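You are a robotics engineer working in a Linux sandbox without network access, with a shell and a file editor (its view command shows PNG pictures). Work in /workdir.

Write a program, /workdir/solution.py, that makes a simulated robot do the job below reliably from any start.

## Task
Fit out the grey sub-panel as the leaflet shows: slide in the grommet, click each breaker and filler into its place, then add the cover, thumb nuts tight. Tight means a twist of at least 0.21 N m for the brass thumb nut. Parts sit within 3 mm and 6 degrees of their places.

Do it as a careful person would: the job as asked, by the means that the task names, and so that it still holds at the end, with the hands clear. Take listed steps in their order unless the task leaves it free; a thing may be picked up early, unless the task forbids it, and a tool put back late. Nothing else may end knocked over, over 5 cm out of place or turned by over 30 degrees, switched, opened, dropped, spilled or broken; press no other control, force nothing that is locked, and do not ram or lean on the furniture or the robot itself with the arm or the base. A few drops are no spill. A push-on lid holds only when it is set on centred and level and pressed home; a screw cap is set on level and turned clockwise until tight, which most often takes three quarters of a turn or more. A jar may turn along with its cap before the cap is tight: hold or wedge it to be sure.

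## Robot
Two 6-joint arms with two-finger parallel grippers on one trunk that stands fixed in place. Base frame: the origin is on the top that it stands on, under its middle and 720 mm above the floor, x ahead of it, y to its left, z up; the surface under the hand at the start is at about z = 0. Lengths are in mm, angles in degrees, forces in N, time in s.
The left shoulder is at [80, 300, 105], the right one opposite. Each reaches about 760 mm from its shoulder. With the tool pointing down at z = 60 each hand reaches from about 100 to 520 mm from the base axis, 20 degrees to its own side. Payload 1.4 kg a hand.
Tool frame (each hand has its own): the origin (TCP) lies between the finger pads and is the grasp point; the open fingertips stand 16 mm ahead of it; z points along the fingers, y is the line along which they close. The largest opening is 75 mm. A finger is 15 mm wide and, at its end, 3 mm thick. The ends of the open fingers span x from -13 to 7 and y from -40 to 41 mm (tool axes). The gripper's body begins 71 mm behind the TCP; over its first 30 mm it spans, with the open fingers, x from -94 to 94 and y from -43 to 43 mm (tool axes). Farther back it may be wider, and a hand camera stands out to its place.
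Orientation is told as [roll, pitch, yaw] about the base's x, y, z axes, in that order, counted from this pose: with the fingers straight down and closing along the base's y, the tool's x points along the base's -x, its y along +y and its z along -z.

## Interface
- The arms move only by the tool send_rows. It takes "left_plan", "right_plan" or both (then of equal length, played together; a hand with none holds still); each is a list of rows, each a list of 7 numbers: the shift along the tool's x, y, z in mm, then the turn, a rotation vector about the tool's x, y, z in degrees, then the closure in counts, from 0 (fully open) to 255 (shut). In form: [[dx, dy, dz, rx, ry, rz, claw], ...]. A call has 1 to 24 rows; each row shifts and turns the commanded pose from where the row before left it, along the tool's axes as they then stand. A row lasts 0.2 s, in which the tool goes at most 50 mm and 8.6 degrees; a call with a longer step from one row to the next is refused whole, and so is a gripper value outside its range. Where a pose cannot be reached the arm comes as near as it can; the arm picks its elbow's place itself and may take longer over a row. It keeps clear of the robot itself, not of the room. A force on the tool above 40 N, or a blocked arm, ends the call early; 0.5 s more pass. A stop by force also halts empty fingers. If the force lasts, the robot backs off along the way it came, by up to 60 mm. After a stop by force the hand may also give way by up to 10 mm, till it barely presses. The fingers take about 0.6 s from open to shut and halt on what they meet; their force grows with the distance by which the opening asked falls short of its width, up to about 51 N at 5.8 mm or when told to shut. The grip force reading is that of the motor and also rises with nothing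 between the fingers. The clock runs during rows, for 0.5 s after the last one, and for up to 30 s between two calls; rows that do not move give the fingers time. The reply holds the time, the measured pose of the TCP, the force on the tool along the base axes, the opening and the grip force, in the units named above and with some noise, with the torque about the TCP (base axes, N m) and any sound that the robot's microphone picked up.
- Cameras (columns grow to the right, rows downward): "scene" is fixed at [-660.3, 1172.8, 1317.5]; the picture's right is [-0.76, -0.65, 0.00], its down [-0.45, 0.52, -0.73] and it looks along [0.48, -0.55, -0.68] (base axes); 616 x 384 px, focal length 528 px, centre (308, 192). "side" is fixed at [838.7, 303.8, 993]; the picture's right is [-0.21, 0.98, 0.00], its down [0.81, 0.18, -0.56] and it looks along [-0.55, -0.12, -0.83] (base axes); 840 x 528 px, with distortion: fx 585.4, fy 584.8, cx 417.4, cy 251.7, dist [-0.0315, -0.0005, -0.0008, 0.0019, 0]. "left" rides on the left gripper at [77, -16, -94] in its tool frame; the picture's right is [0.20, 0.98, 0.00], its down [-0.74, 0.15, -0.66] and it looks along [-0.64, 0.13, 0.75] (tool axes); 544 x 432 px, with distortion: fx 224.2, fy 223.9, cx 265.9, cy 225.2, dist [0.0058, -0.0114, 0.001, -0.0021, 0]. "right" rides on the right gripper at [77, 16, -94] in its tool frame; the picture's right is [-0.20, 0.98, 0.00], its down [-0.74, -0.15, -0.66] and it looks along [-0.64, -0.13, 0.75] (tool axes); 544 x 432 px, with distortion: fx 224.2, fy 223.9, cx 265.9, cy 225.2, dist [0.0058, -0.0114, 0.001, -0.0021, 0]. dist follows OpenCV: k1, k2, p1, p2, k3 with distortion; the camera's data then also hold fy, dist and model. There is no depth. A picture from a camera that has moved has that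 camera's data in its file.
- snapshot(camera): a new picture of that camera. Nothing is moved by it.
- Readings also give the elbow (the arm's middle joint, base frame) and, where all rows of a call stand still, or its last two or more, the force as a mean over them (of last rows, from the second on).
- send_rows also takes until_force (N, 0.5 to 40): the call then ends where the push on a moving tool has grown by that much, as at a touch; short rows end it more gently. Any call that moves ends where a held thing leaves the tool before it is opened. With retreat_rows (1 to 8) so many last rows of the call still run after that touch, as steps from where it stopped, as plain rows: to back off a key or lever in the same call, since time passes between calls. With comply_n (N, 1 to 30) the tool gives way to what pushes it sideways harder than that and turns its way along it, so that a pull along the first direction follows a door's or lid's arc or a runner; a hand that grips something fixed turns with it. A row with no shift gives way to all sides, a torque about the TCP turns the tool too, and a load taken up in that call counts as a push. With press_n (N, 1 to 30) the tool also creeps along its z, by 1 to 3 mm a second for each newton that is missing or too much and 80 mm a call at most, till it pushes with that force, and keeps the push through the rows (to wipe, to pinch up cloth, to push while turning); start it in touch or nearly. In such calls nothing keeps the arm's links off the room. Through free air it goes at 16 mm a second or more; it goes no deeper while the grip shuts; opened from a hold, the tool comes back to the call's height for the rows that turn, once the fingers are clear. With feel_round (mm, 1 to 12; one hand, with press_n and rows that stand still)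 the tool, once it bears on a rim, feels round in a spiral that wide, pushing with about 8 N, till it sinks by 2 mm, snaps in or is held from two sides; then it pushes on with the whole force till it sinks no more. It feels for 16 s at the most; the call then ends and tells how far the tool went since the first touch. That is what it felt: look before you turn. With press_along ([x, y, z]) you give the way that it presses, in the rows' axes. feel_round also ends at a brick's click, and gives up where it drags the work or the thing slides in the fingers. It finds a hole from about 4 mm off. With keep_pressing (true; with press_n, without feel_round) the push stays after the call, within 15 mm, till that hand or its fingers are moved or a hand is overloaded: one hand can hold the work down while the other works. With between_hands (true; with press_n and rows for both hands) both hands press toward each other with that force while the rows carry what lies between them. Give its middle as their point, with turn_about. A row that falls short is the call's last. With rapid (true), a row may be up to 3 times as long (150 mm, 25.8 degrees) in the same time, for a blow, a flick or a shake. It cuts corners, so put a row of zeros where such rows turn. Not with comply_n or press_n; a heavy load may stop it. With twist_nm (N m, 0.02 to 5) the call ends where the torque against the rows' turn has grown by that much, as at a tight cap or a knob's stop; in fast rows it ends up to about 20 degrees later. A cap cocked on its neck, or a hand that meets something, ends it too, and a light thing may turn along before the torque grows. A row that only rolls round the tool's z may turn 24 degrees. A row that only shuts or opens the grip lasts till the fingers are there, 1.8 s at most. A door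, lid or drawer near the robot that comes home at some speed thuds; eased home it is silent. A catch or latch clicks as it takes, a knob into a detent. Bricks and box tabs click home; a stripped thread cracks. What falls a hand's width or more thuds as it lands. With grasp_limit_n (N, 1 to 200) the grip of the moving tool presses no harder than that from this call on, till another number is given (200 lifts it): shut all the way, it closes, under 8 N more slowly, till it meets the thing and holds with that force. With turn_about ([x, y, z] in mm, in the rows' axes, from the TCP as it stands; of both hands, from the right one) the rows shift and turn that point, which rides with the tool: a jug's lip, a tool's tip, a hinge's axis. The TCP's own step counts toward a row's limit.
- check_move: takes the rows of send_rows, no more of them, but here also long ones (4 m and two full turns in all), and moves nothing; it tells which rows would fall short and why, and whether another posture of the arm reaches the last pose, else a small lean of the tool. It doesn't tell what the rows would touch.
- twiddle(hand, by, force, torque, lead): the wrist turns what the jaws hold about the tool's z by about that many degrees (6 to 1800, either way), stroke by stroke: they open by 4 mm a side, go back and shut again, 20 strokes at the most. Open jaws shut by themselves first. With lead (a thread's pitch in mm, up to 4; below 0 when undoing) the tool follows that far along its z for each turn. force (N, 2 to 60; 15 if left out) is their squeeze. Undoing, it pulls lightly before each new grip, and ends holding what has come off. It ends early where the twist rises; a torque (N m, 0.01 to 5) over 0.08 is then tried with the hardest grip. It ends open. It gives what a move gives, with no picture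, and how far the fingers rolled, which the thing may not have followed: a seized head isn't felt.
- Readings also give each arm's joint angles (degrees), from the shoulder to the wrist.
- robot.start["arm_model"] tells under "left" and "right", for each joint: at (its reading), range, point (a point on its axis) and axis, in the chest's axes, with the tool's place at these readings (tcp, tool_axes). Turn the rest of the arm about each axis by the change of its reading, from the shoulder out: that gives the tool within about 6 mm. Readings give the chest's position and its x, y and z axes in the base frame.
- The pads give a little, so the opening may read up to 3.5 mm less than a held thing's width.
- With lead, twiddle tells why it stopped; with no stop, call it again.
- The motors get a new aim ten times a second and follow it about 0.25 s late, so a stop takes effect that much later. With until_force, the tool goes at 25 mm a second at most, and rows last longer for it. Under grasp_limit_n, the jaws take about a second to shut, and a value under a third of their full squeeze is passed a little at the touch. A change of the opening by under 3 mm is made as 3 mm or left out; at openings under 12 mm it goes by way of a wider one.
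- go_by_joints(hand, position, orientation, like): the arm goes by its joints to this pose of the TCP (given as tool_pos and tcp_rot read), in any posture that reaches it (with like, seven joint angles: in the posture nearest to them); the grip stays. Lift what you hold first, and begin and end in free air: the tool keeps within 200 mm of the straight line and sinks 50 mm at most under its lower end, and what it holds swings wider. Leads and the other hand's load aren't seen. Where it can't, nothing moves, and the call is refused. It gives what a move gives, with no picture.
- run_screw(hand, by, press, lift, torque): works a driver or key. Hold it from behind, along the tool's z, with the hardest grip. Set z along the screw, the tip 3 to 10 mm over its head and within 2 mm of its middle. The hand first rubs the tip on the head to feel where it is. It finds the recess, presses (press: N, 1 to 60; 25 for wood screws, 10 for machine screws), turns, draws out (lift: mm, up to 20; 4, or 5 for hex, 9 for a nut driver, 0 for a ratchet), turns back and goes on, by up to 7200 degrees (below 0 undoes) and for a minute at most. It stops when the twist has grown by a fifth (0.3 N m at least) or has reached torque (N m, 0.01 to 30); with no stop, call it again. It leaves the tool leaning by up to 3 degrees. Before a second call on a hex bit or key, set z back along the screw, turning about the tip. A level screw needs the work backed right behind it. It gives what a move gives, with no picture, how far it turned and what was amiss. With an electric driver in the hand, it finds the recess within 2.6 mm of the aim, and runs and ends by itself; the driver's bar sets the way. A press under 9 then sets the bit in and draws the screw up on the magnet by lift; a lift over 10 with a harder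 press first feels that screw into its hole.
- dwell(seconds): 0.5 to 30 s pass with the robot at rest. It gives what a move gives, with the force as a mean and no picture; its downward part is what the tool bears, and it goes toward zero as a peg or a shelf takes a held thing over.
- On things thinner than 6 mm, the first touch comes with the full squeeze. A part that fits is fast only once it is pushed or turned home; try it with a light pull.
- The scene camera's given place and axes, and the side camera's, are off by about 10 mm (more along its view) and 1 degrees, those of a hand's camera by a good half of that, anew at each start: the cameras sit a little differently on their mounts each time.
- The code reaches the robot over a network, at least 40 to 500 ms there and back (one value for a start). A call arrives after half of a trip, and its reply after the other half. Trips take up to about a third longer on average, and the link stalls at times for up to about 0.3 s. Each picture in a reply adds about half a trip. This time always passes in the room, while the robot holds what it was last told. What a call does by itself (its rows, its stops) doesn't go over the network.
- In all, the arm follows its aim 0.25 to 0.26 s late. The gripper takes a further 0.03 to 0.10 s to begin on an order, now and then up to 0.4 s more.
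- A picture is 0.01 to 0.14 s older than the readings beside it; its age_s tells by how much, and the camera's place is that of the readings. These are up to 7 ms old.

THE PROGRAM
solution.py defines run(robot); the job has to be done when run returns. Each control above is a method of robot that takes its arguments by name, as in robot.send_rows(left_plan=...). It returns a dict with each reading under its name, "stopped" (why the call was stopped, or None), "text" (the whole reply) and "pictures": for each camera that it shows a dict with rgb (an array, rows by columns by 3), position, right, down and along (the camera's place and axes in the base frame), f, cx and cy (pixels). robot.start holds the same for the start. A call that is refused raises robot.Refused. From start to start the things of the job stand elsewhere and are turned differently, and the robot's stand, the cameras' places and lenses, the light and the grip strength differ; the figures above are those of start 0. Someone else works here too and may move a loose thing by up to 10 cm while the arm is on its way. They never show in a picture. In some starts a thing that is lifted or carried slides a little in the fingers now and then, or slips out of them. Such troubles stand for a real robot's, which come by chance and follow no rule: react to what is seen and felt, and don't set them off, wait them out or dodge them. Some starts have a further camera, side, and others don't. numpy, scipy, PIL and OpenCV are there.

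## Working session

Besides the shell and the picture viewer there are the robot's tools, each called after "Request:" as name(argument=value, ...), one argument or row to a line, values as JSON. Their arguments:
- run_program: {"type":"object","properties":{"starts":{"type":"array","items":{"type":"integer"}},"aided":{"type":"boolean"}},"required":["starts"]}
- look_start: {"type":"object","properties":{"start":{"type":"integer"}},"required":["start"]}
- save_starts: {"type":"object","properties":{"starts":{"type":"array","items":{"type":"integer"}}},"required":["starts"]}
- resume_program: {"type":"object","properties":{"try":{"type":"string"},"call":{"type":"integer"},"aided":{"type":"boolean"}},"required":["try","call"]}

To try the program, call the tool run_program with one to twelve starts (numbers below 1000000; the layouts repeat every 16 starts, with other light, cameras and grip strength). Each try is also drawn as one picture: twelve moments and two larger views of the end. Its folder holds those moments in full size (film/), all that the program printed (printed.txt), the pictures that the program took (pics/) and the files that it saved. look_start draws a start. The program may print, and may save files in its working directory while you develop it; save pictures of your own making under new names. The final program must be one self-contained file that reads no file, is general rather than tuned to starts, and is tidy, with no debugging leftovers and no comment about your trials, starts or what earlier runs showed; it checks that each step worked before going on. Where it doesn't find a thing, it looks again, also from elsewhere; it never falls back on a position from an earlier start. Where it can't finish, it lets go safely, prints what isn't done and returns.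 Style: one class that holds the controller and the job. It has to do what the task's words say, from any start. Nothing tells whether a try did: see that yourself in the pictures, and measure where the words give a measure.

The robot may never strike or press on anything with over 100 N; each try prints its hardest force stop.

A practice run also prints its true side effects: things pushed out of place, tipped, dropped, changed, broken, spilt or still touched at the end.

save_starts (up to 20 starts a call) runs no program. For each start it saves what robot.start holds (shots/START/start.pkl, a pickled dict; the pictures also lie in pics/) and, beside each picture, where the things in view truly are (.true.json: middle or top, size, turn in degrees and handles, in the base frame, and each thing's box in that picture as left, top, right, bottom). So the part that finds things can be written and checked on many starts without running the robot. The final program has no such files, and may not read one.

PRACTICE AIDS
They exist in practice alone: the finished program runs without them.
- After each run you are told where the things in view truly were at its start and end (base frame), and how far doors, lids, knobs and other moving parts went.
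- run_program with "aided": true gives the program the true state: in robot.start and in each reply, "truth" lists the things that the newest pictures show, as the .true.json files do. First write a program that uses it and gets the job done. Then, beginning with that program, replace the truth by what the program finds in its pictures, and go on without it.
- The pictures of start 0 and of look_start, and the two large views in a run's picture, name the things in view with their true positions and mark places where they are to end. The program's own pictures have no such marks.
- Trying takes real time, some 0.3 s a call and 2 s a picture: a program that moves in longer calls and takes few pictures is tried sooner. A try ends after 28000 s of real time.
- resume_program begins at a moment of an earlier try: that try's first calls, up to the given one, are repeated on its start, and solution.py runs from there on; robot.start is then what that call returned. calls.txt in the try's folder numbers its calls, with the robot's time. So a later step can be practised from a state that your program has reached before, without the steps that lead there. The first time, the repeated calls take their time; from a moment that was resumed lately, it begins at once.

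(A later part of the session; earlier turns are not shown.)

View /workdir/v/a.png

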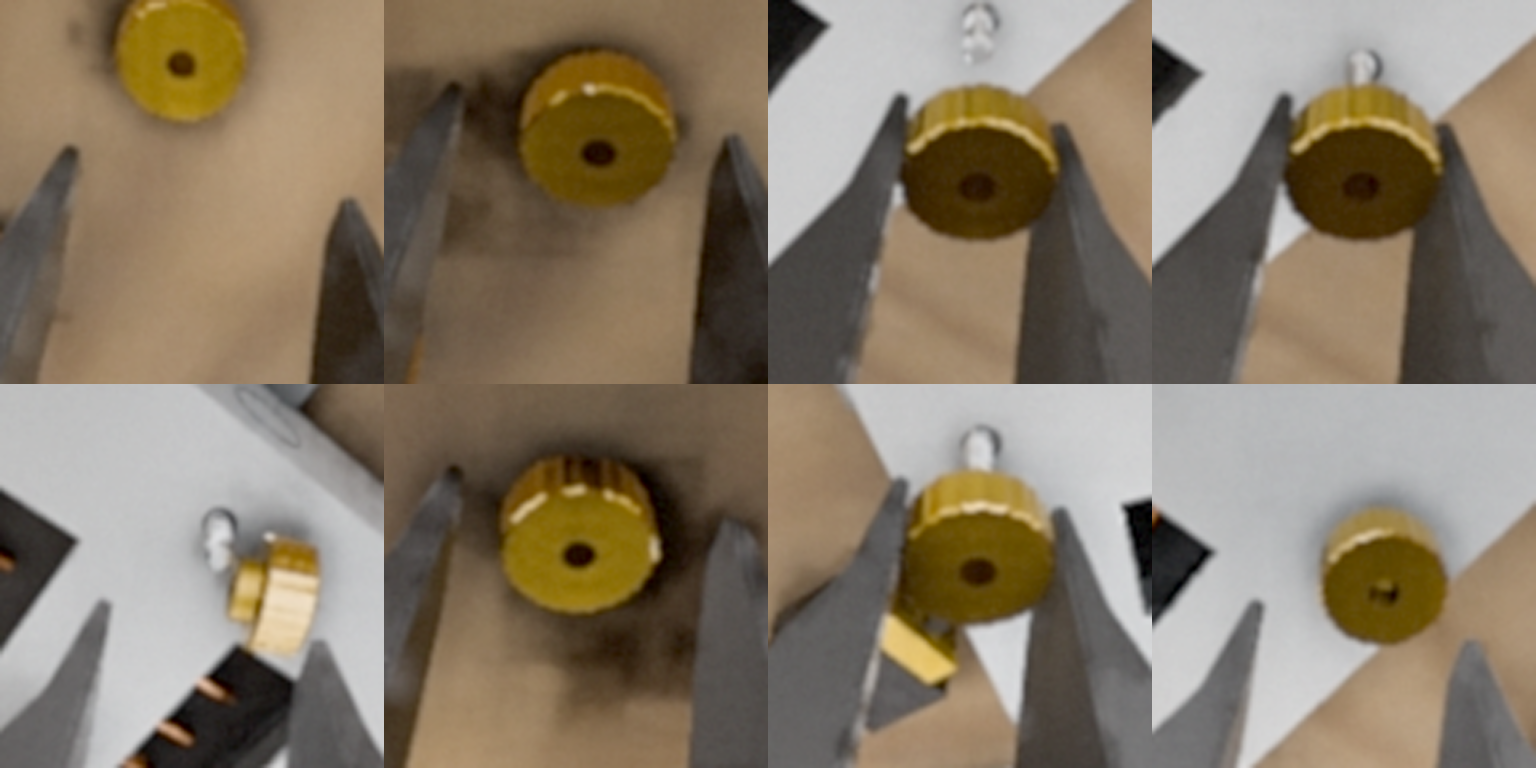

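```bash
cd /workdir; ls; wc -l src/*.py; cat build.py; cat devbase.py
```

```text
build.py
cal0.pkl
cal1.pkl
cal10.pkl
cal11.pkl
cal12.pkl
cal2.pkl
cal5.pkl
cal6.pkl
cal9.pkl
colours.pkl
dat.py
dev.py
devbase.py
ed.py
gather.py
meas.pkl
mos.py
o1.txt
o2.txt
old
ovs.py
pics
runs
shots
solution.py
src
start0
t1.py
t10.py
t11.py
t12.py
t13.py
t14.py
t15.py
t16.py
t2.py
t3.py
t4.py
t5.py
t6.py
t7.py
t8.py
t9.py
truth.py
v
vw.py
x1.py
x2.py
zm.py
zz.py
  118 src/a_geom.py
  261 src/b_shapes.py
  150 src/c_sight.py
  148 src/d_filter.py
   96 src/e_look.py
  140 src/f_move.py
   76 src/g_plan.py
   71 src/h_survey.py
   83 src/i_handle.py
   73 src/j_job.py
 1216 total
import sys,glob,pickle,zlib,base64
src=''.join(open(f).read() for f in sorted(glob.glob('src/[a-y]_*.py')))
if len(sys.argv)==1: open('solution.py','w').write(src+open('src/z_run.py').read());sys.exit()
st='STATE=None;CALL=0\n'
if len(sys.argv)>2:
    st='STATE=%r;CALL=%s\n'%(base64.b64encode(zlib.compress(open(f'runs/{sys.argv[2]}/ck/{sys.argv[3]}.pkl','rb').read())).decode(),sys.argv[3])
open('solution.py','w').write(src+open('devbase.py').read()+st+open(sys.argv[1]).read())


# ---- development only
import pickle,time,os,base64,zlib,traceback
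np.set_printoptions(precision=2,suppress=True,linewidth=200)
KIND={'blue':'blue','yellow':'yellow','red':'red','green':'green','white':'white','black':'grommet','grey':'cover','brass':'nut','leaflet':'leaflet'}
def truth_pose(t):
    k=KIND.get(t['name'].split()[0])
    if not k: return None,None
    x,y,z=t['centre'];a=t['yaw']
    if k in POLES and t['tilt']>45: T=shift(x,y,POLES[k]*PITCH/2-.4)@turn(Z,a+180*(k=='white'))@turn(Y,90)@turn(Z,90)@shift(z=-SHAPES[k].middle[2])
    elif k=='leaflet': T=shift(x,y)@turn(Z,a+90)@shift(-96.5)
    else: T=shift(x,y)@turn(Z,a+90*(k in('cover','grommet')))
    return k,T
LOG=open('log.txt','w')
def log(*a): print(*a,file=LOG,flush=True)
class Spy:
    def __init__(s,r,n=0): s.r=r;s.n=n;s.start=r.start;s.last=None;s.truth=None
    def __getattr__(s,name):
        f=getattr(s.r,name)
        def g(**k):
            s.n+=1;rep=f(**k);s.last=rep
            if rep.get('truth'): s.truth=rep['truth']
            if name!='snapshot':
                h='left' if 'left_plan' in k or k.get('hand')=='left' else 'right';o={a:b for a,b in k.items() if 'plan' not in a and a!='press_along'}
                extra=[l for l in rep['text'].split('\n') if not l.startswith(('left','right','time_s','chest','truth'))]
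                log('  #%d %s %s %s %s t%.0f F%s M%s w%.1f'%(s.n,name[:4],h[0],len(k.get(h+'_plan',[])),o or '',rep['time_s'],rep[h+'_contact_force'],rep[h+'_moment'],rep[h+'_grip_width']),' '.join(extra)[:400])
            return rep
        return g
def pose6(T): return np.r_[T[:3,3],Rotation.from_matrix(T[:3,:3]).as_euler('xyz',degrees=True)].round(1)
class Dev(PanelFitter):
    marks=[]
    def checkpoint(s,name):
        d={k:v for k,v in s.__dict__.items() if k not in('robot','marks','lastview','pre')}
        os.makedirs('ck',exist_ok=True);pickle.dump(d,open('ck/%d.pkl'%s.robot.n,'wb'));log('CK',s.robot.n,name,'cpu %.0f'%time.process_time())
    def fit(s,view,thing,*a,**k):
        f=super().fit(view,thing,*a,**k)
        if f:
            view.__dict__.setdefault('dots',{})[thing.number]=(edge_pixels(view,f.edges,f.pose)[1],f.agrees,thing.kind,f.share,f.surprise,twist_between(thing.pose,f.pose))
        return f
    def dump(s,view):
        im=cv2.resize((255*np.clip(view.rgb[:340,:,::-1],0,1)**.8).astype(np.uint8),None,fx=1.5,fy=1.5,interpolation=cv2.INTER_CUBIC)
        for u,ok,*_ in getattr(view,'dots',{}).values():
            for p,w in zip(u,ok): cv2.circle(im,tuple((((p+.5)*1.5-.5)*16).astype(int).tolist()),12,(0,255,0) if w else (0,0,255),-1,cv2.LINE_AA,4)
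        cv2.putText(im,str(s.robot.n),(2,im.shape[0]-6),0,.8,(0,255,255),2);os.makedirs('ov',exist_ok=True);cv2.imwrite('ov/%d.jpg'%s.robot.n,im)
    def look(s,arm,*a,**k):
        s.checkpoint_look(arm)
        v=super().look(arm,*a,**k);s.dump(v);s.lastview=v;open('lk/%d.pkl'%s.robot.n,'wb').write(zlib.compress(pickle.dumps((s.pre,arm.name,v.lens,s.robot.last.get('truth'))),1))
        log('  #%d look %s p%s'%(s.robot.n,arm.name[0],v.panel_found),' '.join('%s%d:%.2f/%.1f'%(k[:3],n,sh,norm(w[:3]))+'!'*(n not in v.found and k!='panel') for n,(u,ok,k,sh,su,w) in getattr(v,'dots',{}).items()))
        return v
    def checkpoint_look(s,arm):
        os.makedirs('lk',exist_ok=True);s.pre=pickle.dumps({k:v for k,v in s.__dict__.items() if k not in('robot','marks','lastview','pre')})
    def measure_load(s,view):
        g=view.arm.load.grip;r=super().measure_load(view);d=getattr(view,'dots',{}).get(view.arm.load.number)
        log('     load',r,'%.2f'%(view.arm.load and s.fit(view,view.arm.load,view.arm.load.pose,view.arm.load.pose,np.eye(6)*1e-4,3) or Record(share=0)).share,d and round(d[3],2),d and d[5],twist_between(g,view.arm.load.grip));s.dump(view);return r
    def take(s,m):
        s.checkpoint('take %s%d %s tilt %d w %d at %s -> %s last %s cost %.0f'%(m.thing.kind,m.thing.number,m.arm.name,m.hold.tilt,m.hold.width,pose6(m.thing.pose),pose6(m.pose),m.last,m.cost));return super().take(m)
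    def glide(s,arm,tool,*a,**k):
        r=super().glide(arm,tool,*a,**k);log('     miss',twist_between(tool,s.tool(arm)));return r
    def seed(s):
        T=s.robot.start['truth'];T=T['things'] if isinstance(T,dict) else T;seen=set()
        for t in T:
            k,P=truth_pose(t)
            if k and tuple(t['centre']) not in seen and t['centre'][1]>s.panel.pose[1,3]-700: seen.add(tuple(t['centre']));s.add(s.arms[int(P[1,3]>0)],k,P,(8,8,2))
def begin(robot,state=None,n=0):
    if state is None: return Dev(Spy(robot))
    J=Dev.__new__(Dev);J.__dict__.update(pickle.loads(zlib.decompress(base64.b64decode(state))));J.robot=Spy(robot,n);return J
def _wrap(name):
    f=getattr(PanelFitter,name)
    def g(s,arm,*a,**k):
        r=f(s,arm,*a,**k)
        if arm.load and getattr(s,'place',None) and abs(s.offset(arm,s.place)[:2]).max()<20: log('     == '+name,s.offset(arm,s.place))
        return r
    setattr(Dev,name,g)
for _n in('settle','press'): _wrap(_n)
def _enter(s,arm,place,goal): s.goal_now=goal;s.checkpoint('enter %s cam %.0f'%(place.kind,(goal@inverse(arm.load.grip))[1,0]));return PanelFitter.enter(s,arm,place,goal)
Dev.enter=_enter
```

```bash
cd /workdir; cat src/a_geom.py src/b_shapes.py
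```

```text
"""Fit out the sub-panel: grommet, breakers and fillers, cover and thumb nuts.

Lengths are in mm and angles in degrees; a pose is a 4 x 4 matrix. The hand cameras
find the things and, in the same filter, the errors of the arms' own readings.
"""
import itertools
from types import SimpleNamespace as Record

import cv2
import numpy as np
from scipy.spatial.transform import Rotation

X, Y, Z = 0, 1, 2


def shift(x=0.0, y=0.0, z=0.0):
    """A translation; arrays give a stack of them."""
    offset = np.stack(np.broadcast_arrays(x, y, z), -1)
    pose = np.tile(np.eye(4), offset.shape[:-1] + (1, 1))
    pose[..., :3, 3] = offset
    return pose


def turn(axis, degrees):
    """A rotation about a coordinate axis; an array gives a stack of them."""
    angle = np.radians(degrees)
    pose = np.tile(np.eye(4), np.shape(angle) + (1, 1))
    i, j = (axis + 1) % 3, (axis + 2) % 3
    pose[..., i, i] = pose[..., j, j] = np.cos(angle)
    pose[..., j, i] = np.sin(angle)
    pose[..., i, j] = -np.sin(angle)
    return pose


def nudge(pose, twist):
    """The pose shifted, and turned about its own origin, along its parent's axes."""
    twist = np.asarray(twist, float)
    moved = shift(*(pose[:3, 3] + twist[..., :3]).T)
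    moved[..., :3, :3] = Rotation.from_rotvec(twist[..., 3:], degrees=True).as_matrix() @ pose[:3, :3]
    return moved


def twist_between(start, end):
    """The twist with which nudge takes start to end."""
    spin = Rotation.from_matrix(end[..., :3, :3] @ np.swapaxes(start[..., :3, :3], -1, -2))
    return np.concatenate([end[..., :3, 3] - start[..., :3, 3], spin.as_rotvec(degrees=True)], -1)


def inverse(pose):
    return np.linalg.inv(pose)


def carry(pose, points):
    """Points of the pose's frame, told in its parent's."""
    return points @ np.swapaxes(pose[..., :3, :3], -1, -2) + pose[..., None, :3, 3]


def norm(vectors):
    return np.linalg.norm(vectors, axis=-1)


def grid(*axes):
    """Every combination of the values, one array for each axis."""
    return [a.ravel() for a in np.meshgrid(*axes, indexing="ij")]


# The arms: six turning joints, each after a fixed step from the one before.
DOWN = turn(Y, 180)
JOINT_AXES = (Z, Y, Y, Y, X, Z)
JOINT_STEPS = shift(*np.transpose([(60, 0, 105), (20, 0, 0), (0, 0, 264), (245, 0, 60), (0, 0, -74), (0, 0, 0)]))
WRIST_TO_TOOL = DOWN @ shift(44, 0, 166.3)
JOINT_LOW = np.array([-144, -84, -68, -170, -84, -114])
JOINT_HIGH = np.array([144, 110, 81, -4.5, 84, 114])
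SHOULDER_Y = 300

# An arm's errors, by their spread: for each joint an offset, a gain, a sag under the hand's weight
# and play; then the shift of the hand on the wrist, and the shift and turn of its camera.
ARM_ERRORS = np.array([3, 3, 3, 3, 3, 3,
                       0.1, 0.25, 0.15, 0.15, 0.1, 0.1,
                       0.01, 0.07, 0.04, 0.8, 1.3, 0.1,
                       0.13, 0.07, 0.09, 0.12, 0.15, 0.08,
                       0.8, 0.8, 0.8, 5, 5, 5, 0.5, 0.5, 0.5])
TRUNK_ERRORS = np.array([4, 0.15, 1.2])  # Its height, roll and pitch over the table.
JOINT_ERRORS, PLAY, HAND_ERROR, MOUNT_ERROR = slice(0, 24), slice(18, 24), slice(24, 27), slice(27, 33)


def chain(side, joints):
    """The frames of the six links and of the tool; side is 1 on the left, -1 on the right."""
    frame, frames = shift(y=side * SHOULDER_Y), []
    for i, axis in enumerate(JOINT_AXES):
        frame = frame @ JOINT_STEPS[i] @ turn(axis, joints[..., i])
        frames.append(frame)
    return np.stack(frames + [frame @ WRIST_TO_TOOL], -3)


def solve_joints(side, tool):
    """The joint angles for tool poses; NaN where the arm is too short."""
    wrist = shift(-60, -side * SHOULDER_Y, -105) @ tool @ inverse(WRIST_TO_TOOL)
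    swing = np.arctan2(wrist[..., Y, 3], wrist[..., X, 3])
    wrist = turn(Z, -np.degrees(swing)) @ wrist
    pitch = np.arctan2(wrist[..., X, Z], wrist[..., Z, Z])
    roll = -np.arcsin(np.clip(wrist[..., Y, Z], -1, 1))
    spin = np.arctan2(wrist[..., Y, X], wrist[..., Y, Y])
    out, up = wrist[..., X, 3] - 20 + 74 * np.sin(pitch), wrist[..., Z, 3] + 74 * np.cos(pitch)
    upper, fore, span = 264, np.hypot(245, 60), np.hypot(out, up)
    with np.errstate(invalid="ignore"):
        lean = np.arctan2(out, up) - np.arccos((upper**2 + span**2 - fore**2) / (2 * upper * span))
        bend = np.arctan2(245, -60) - np.arccos((upper**2 + fore**2 - span**2) / (2 * upper * fore))
    return np.degrees(np.stack([swing, lean, bend, pitch - lean - bend, roll, spin], -1))


def error_terms(side, joints):
    """What each joint's offset, gain, sag and play is multiplied by at these joint angles."""
    links = chain(side, joints)
    levers = carry(links[..., 6, :, :], np.array([[-40.0, 0, -110]])) - links[..., :6, :3, 3]
    axes = np.stack([links[..., i, :3, axis] for i, axis in enumerate(JOINT_AXES)], -2)
    ones = np.ones_like(joints)
    return np.stack([ones, np.radians(joints), np.cross(axes, levers)[..., Z] / -100, ones], -2)


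# The hands, told for the right one; the left one is its mirror image in y.
OPEN_WIDTH = 75.0
FINGER_OUTLINES = {
    -1: ((5.9, -23.1, -70.9), (5.6, -23.4, -47.7), (5.6, -8.1, -10.8), (5.5, -5.5, 4.3), (5.7, -3.1, 16.3),
         (5.8, 0.3, 14.5), (-7.2, -0.4, 15.3), (-53.5, -2.3, -38.8)),
    1: ((-63.4, 2.6, -47.6), (-9.3, -1.0, 10.6), (4.8, -0.6, 16.5), (6.0, 1.9, 15.9), (5.7, 4.7, 1.3),
        (6.2, 6.6, -11.5), (5.8, 24.4, -53.5), (6.6, 23.7, -61.5), (-17.5, 16.7, -66.0)),
}


def claw_for(width):
    return int(round(np.clip(255 * (1 - width / OPEN_WIDTH), 0, 255)))


def camera_pose(picture):
    pose = shift(*picture["position"])
    pose[:3, :3] = Rotation.from_matrix(np.transpose([picture[axis] for axis in ("right", "down", "along")])).as_matrix()
    return pose


def arm_spheres(side):
    """Rows of link, x, y, z, radius and finger (-1, 1, or 0 for none) that cover an arm with its hand shut."""
    rows = [(1, 0, 0, z, 48, 0) for z in (165, 215, 264)]
    rows += [(2, x, 0, 60, 48, 0) for x in (50, 115, 180, 245)] + [(3, 0, 0, -74, 52, 0), (6, -44, 0, -120, 48, 0)]
    rows += [(6, x, y, -83, 13, 0) for x in (-84, -44, -4) for y in (-48, -16, 16, 48)]
    rows += [(6, x, y - 16 * side, z, 14, 0) for x, z in ((88, -91), (96, -104), (70, -110)) for y in (-11, 11)]
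    rows += [(6, 30, -8 * side, -115, 16, 0)]
    for z in (14.5, 9, 3, -4, -11, -22, -35, -48, -60):
        radius = np.interp(z, (-48, -11, 4, 16), (11.5, 4, 2.7, 1.5))
        edge = np.interp(z, (-48, 16), (-62, -6))
        for sign in (-1, 1):
            rows += [(6, x, sign * radius, z, radius, sign) for x in np.linspace(edge + radius, 6 - radius, 3)]
            rows += [(6, x, 0, z, 0, sign) for x in (edge, 6) if z > -40]
    return np.array(rows)


# The things are made of boxes. Each material has its usual colour on a top and on a side.
MATERIALS = {
    "wood": [(0.52, 0.40, 0.28)] * 2,
    "steel": ((0.56, 0.57, 0.58), (0.38, 0.41, 0.43)),
    "floor": [(0.36, 0.39, 0.41)] * 2,
    "base": ((0.20, 0.20, 0.21), (0.08, 0.08, 0.08)),
    "copper": ((0.90, 0.60, 0.42), (0.22, 0.12, 0.08)),
    "stud": ((0.75, 0.75, 0.75), (0.50, 0.52, 0.53)),
    "body": [(0.17, 0.17, 0.18)] * 2,
    "blue": [(0.20, 0.36, 0.70)] * 2,
    "yellow": [(0.77, 0.57, 0.14)] * 2,
    "red": [(0.68, 0.13, 0.12)] * 2,
    "green": [(0.18, 0.48, 0.23)] * 2,
    "white": [(0.74, 0.73, 0.70)] * 2,
    "plate": [(0.60, 0.61, 0.62)] * 2,
    "rubber": [(0.12, 0.12, 0.13)] * 2,
    "brass": [(0.65, 0.44, 0.10)] * 2,
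    "other": [(0, 0, 0)] * 2,
}
NUMBER = {name: number for number, name in enumerate(MATERIALS)}


def shape(boxes):
    """Boxes (material, x range, y range, z range[, pose]) as arrays, with points along their edges."""
    spans = np.array([box[1:4] for box in boxes], float)
    frames = np.array([box[4] if len(box) > 4 else np.eye(4) for box in boxes]) @ shift(*spans.mean(-1).T)
    half = np.ptp(spans, axis=-1) / 2
    corners = carry(frames, half[:, None] * list(itertools.product((-1, 1), repeat=3))).reshape(-1, 3)
    middle = (corners.min(0) + corners.max(0)) / 2
    radius = norm(corners - middle).max()
    edges = [np.zeros((0, 6))]
    for box, frame, size in zip(boxes, frames, half):
        for axis in np.flatnonzero(size > 1.9) if box[0] != "other" else ():
            count = max(1, int(2 * size[axis] / np.clip(radius / 25, 2.5, 8)))
            spots = np.roll(np.transpose(grid((2 * np.arange(count) + 1) / count - 1, (-1, 1), (-1, 1))), axis, 1)
            edges.append(np.c_[carry(frame, spots * size), np.tile(frame[:3, axis], (len(spots), 1))])
    edges = np.vstack(edges)
    spans = zip(corners.min(0), corners.max(0))
    lattice = np.transpose(grid(*(np.linspace(low, high, min(int((high - low) / 22) + 2, 12)) for low, high in spans)))
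    return Record(frames=frames, half=half, material=np.array([NUMBER[box[0]] for box in boxes]), edges=edges,
                  corners=corners, middle=middle, radius=radius, footprint=lattice,
                  hull=np.r_[corners[::len(corners) // 50 + 1], edges[::len(edges) // 60 + 1, :3]])


def about(half, centre=0.0):
    return centre - half, centre + half


def ring(material, inner, outer, height, sides=12):
    chord = about(outer * np.tan(np.pi / sides))
    return [(material, (inner, outer), chord, height, turn(Z, 360 * i / sides)) for i in range(sides)]


WALL_BESIDE_PANEL = 690.0
BACK_OFF = 45.0
LIFT = 35.0
PITCH = 25.4
ROW_X = 45.0
SEAT_Z = 14.0
RIM_Z = 55.6
STUD_Y = 103.0
STUD_TOP = 76.6
NOTCH = (-106.5, 0.0, 25.6)


def panel_boxes():
    """The panel's x points away from its notch."""
    boxes = [("floor", about(105), about(122), (0, 3)), ("steel", (105, 108), about(125), (0, RIM_Z)),
             ("steel", (-108, -105), about(18), (0, NOTCH[Z])), ("base", about(81.6), about(81.6), (3, SEAT_Z)),
             ("copper", about(8), about(78), (SEAT_Z, 15.8))]
    for s in (-1, 1):
        boxes += [("steel", about(105), about(1.5, s * 123.5), (0, RIM_Z)),
                  ("steel", (-108, -105), (s * 18, s * 125), (0, RIM_Z)),
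                  ("steel", about(11.7), (s * 125, s * 146.8), (0, 2.5)),
                  ("stud", about(5.1), about(5.1, s * STUD_Y), (3, 54.7)),
                  ("stud", about(2.3), about(2.3, s * STUD_Y), (54.7, STUD_TOP))]
        boxes += [("base", about(1.8, s * x), about(78), (SEAT_Z, 20.2)) for x in (13.2, 76.8)]
        boxes += [("base", about(81.6), (s * 78, s * 81.6), (SEAT_Z, 20.2))]
        boxes += [("copper", about(12, s * ROW_X), about(1.22, (i - 2.5) * PITCH), (SEAT_Z, 21.5)) for i in range(6)]
    return boxes


def breaker_boxes(colour, poles):
    """A breaker stands on its z = 0, with its length along x."""
    half = poles * PITCH / 2 - 0.4
    boxes = [("body", about(29), about(half), (0, 40)), (colour, about(18), about(half), (40, 54))]
    return boxes + ([("rubber", about(3.25), about(half - 6.2), (54, 61))] if colour != "white" else [])


def cover_boxes():
    """The cover's axes are the panel's when it is on."""
    sheet = (0, 2.5)
    boxes = [("plate", about(25), about(78), sheet), ("rubber", about(6.25), about(30), (sheet[1], 26))]
    for s in (-1, 1):
        boxes += [("plate", (s * 65, s * 108), about(125), sheet), ("plate", about(65), (s * 78, s * 125), sheet)]
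    return boxes


POLES = {"green": 2, "red": 2, "blue": 1, "yellow": 1, "white": 1}
SHAPES = {
    **{colour: shape(breaker_boxes(colour, poles)) for colour, poles in POLES.items()},
    "panel": shape(panel_boxes()),
    "cover": shape(cover_boxes()),
    "grommet": shape([("rubber", about(2.2), about(18), (4, 34))]
                     + [("rubber", (s * 2.2, s * 7), about(22), (0, 34)) for s in (-1, 1)]),
    "nut": shape(ring("brass", 3, 14, (7, 18)) + ring("brass", 3, 8, (0, 7), 8)),
    "leaflet": shape([("white", (0, 3), about(210), (0, 301), shift(z=3) @ turn(Y, 30))]),
}


def resting(kind, tumble):
    """The pose in which a thing, so tumbled, rests on the table over the origin."""
    corners = carry(tumble, SHAPES[kind].corners)
    low, high = corners.min(0), corners.max(0)
    return shift(*-(low + high)[:2] / 2, -low[Z]) @ tumble


def grasps(frame, width, yaws, tilts, fitting_tilt=-1, aside=0):
    """Grasps from above whose fingertips reach 6 mm past the frame's origin; at yaw 0 they close along its y."""
    return [Record(tool=frame @ turn(Z, yaw) @ DOWN @ shift(aside) @ turn(Y, tilt) @ shift(z=-10), width=width,
                   opening=min(width + 22, OPEN_WIDTH), tilt=abs(tilt), fits=abs(tilt) <= fitting_tilt, cost=aside / 4)
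            for yaw in yaws for tilt in sorted({*tilts, *np.negative(tilts)})]


def breaker_grasps(colour, poles):
    height = SHAPES[colour].corners[:, Z].max()
    return (grasps(shift(z=26), 58, (90, 270), (0, 8, 16, 30, 42, 45, 48, 60, 75, 90, 105, 120, 135), 16)
            + grasps(shift(z=31), 58, (90, 270), (0, 8, 16), 16, aside=12.3 * poles - 8.3)
            + grasps(shift(z=26), poles * PITCH - 0.8, (0, 180), (0, 20, 45, 70, 90, 110))
            + grasps(shift(z=height / 2) @ turn(X, 90), height, (0, 180), (0, 20, 40, 140, 160, 180)))


GRASPS = {
    **{colour: breaker_grasps(colour, poles) for colour, poles in POLES.items()},
    "grommet": grasps(shift(z=21), 14, (90, 270), (0, 10, 20, 32, 44), 10)
    + grasps(shift(z=19), 44, (0, 180), (0, 20, 45, 70, 90, 110)),
    "cover": grasps(shift(z=14.5), 12.5, (90, 270), (0, 10, 20, 30, 40), 40),
    "nut": grasps(shift(z=11), 28, range(0, 360, 30), (0,), 0) + grasps(shift(z=13), 28, range(0, 360, 30), (20, 35)),
}


def row_of_places(x, colours):
    """The places of a row, from the panel's left; each is entered a little aside from the one before."""
    ends = np.cumsum([POLES[colour] for colour in colours])
    return [Record(kind=colour, pose=shift(x, (3 - end + POLES[colour] / 2) * PITCH, SEAT_Z),
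                   lift=72, level=11, entered=5.2, aside=-5 * (end > POLES[colour])) for colour, end in zip(colours, ends)]


# What the leaflet shows, in its order. A part comes in from the height lift, is aimed at the height level
# and is in below the height entered.
PLACES = [Record(kind="grommet", pose=shift(*NOTCH) @ shift(z=-4), lift=50, level=37, entered=20, aside=0),
          *row_of_places(ROW_X, ("green", "yellow", "blue", "yellow", "white")),
          *row_of_places(-ROW_X, ("blue", "white", "yellow", "blue", "red")),
          Record(kind="cover", pose=shift(z=RIM_Z), lift=45, level=25, entered=5, aside=0),
          *(Record(kind="nut", pose=shift(0, y, RIM_Z + 2.5), lift=40, level=22, entered=17, aside=0) for y in (STUD_Y, -STUD_Y))]


def gaps(points, frames, half):
    """The distance from each point to the nearest of the boxes; below zero inside one."""
    beyond = np.abs(carry(inverse(frames), points)) - half[:, None]
    return (norm(np.maximum(beyond, 0)) + np.minimum(beyond.max(-1), 0)).min(0)


def centred(grip, nominal):
    """A thing's pose in the tool's frame once the fingers have shut on it: they centre and square it."""
    _, _, _, _, tilt, _ = twist_between(nominal, grip)
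    pivot = carry(grip @ inverse(nominal), np.zeros((1, 3)))[0]
    return shift(pivot[X], 0, pivot[Z]) @ turn(Y, tilt) @ nominal


def room_around(points, radii, things):
    """How far each of the spheres is from the nearest of the things, up to 40 mm."""
    room, radii = np.full(points.shape[:-1], 40.0), np.broadcast_to(radii, points.shape[:-1])
    low, high = points - (radii + 40)[..., None], points + (radii + 40)[..., None]
    for thing in things:
        corners = carry(thing.pose, thing.shape.corners)
        near = np.ones(room.shape, bool)
        for axis in (Z, Y, X):
            near &= (low[..., axis] < corners[:, axis].max()) & (high[..., axis] > corners[:, axis].min())
        if near.any():
            distances = gaps(points[near], thing.pose @ thing.shape.frames, thing.shape.half) - radii[near]
            room[near] = np.minimum(room[near], distances)
    return room


def cheapest_chain(costs, is_goal, step_cost=6):
    """The cheapest way from pose 0 to a goal in up to four moves, as (grasp, pose) pairs, with its cost.

    costs[pose, grasp] is paid at both ends of a move."""
    values, choices = np.where(is_goal, 0, np.inf), []
    for _ in range(4):
        arrivals = costs + values[:, None]
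        departures = costs + arrivals.min(0) + step_cost
        choices.append((departures.argmin(1), arrivals.argmin(0)))
        values = np.where(is_goal, 0, departures.min(1))
    steps, pose = [], 0
    for grasp_at, pose_by in reversed(choices):
        if not is_goal[pose]:
            steps.append((grasp_at[pose], pose_by[grasp_at[pose]]))
            pose = steps[-1][1]
    return values[0], steps


def gather(things):
    """The boxes of several things, in the base frame."""
    return Record(frames=np.concatenate([thing.pose @ thing.shape.frames for thing in things]),
                  half=np.concatenate([thing.shape.half for thing in things]),
                  material=np.concatenate([thing.shape.material for thing in things]))


def cast(eye, rays, boxes):
    """For each ray: how far along it the first box lies, its material and how level the face is."""
    turned = boxes.frames[:, :3, :3]
    start = np.einsum("mij,mi->jm", turned, eye - boxes.frames[:, :3, 3])[..., None].astype(np.float32)
    slope = 1 / (turned.transpose(2, 0, 1).astype(np.float32) @ rays.T.astype(np.float32) + 1e-12)
    middle, spread = -start * slope, boxes.half.T[..., None].astype(np.float32) * np.abs(slope)
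    entries = middle - spread
    entry = entries.max(0)
    entry[(entry > (middle + spread).min(0)) | (entry < 0)] = np.inf
    box, ray = entry.argmin(0), np.arange(len(rays))
    hit = np.isfinite(entry[box, ray])
    level = np.where(hit, turned[box, Z, entries[:, box, ray].argmax(0)] ** 2, 1)
    return entry[box, ray], np.where(hit, boxes.material[box], NUMBER["wood"]), level
```

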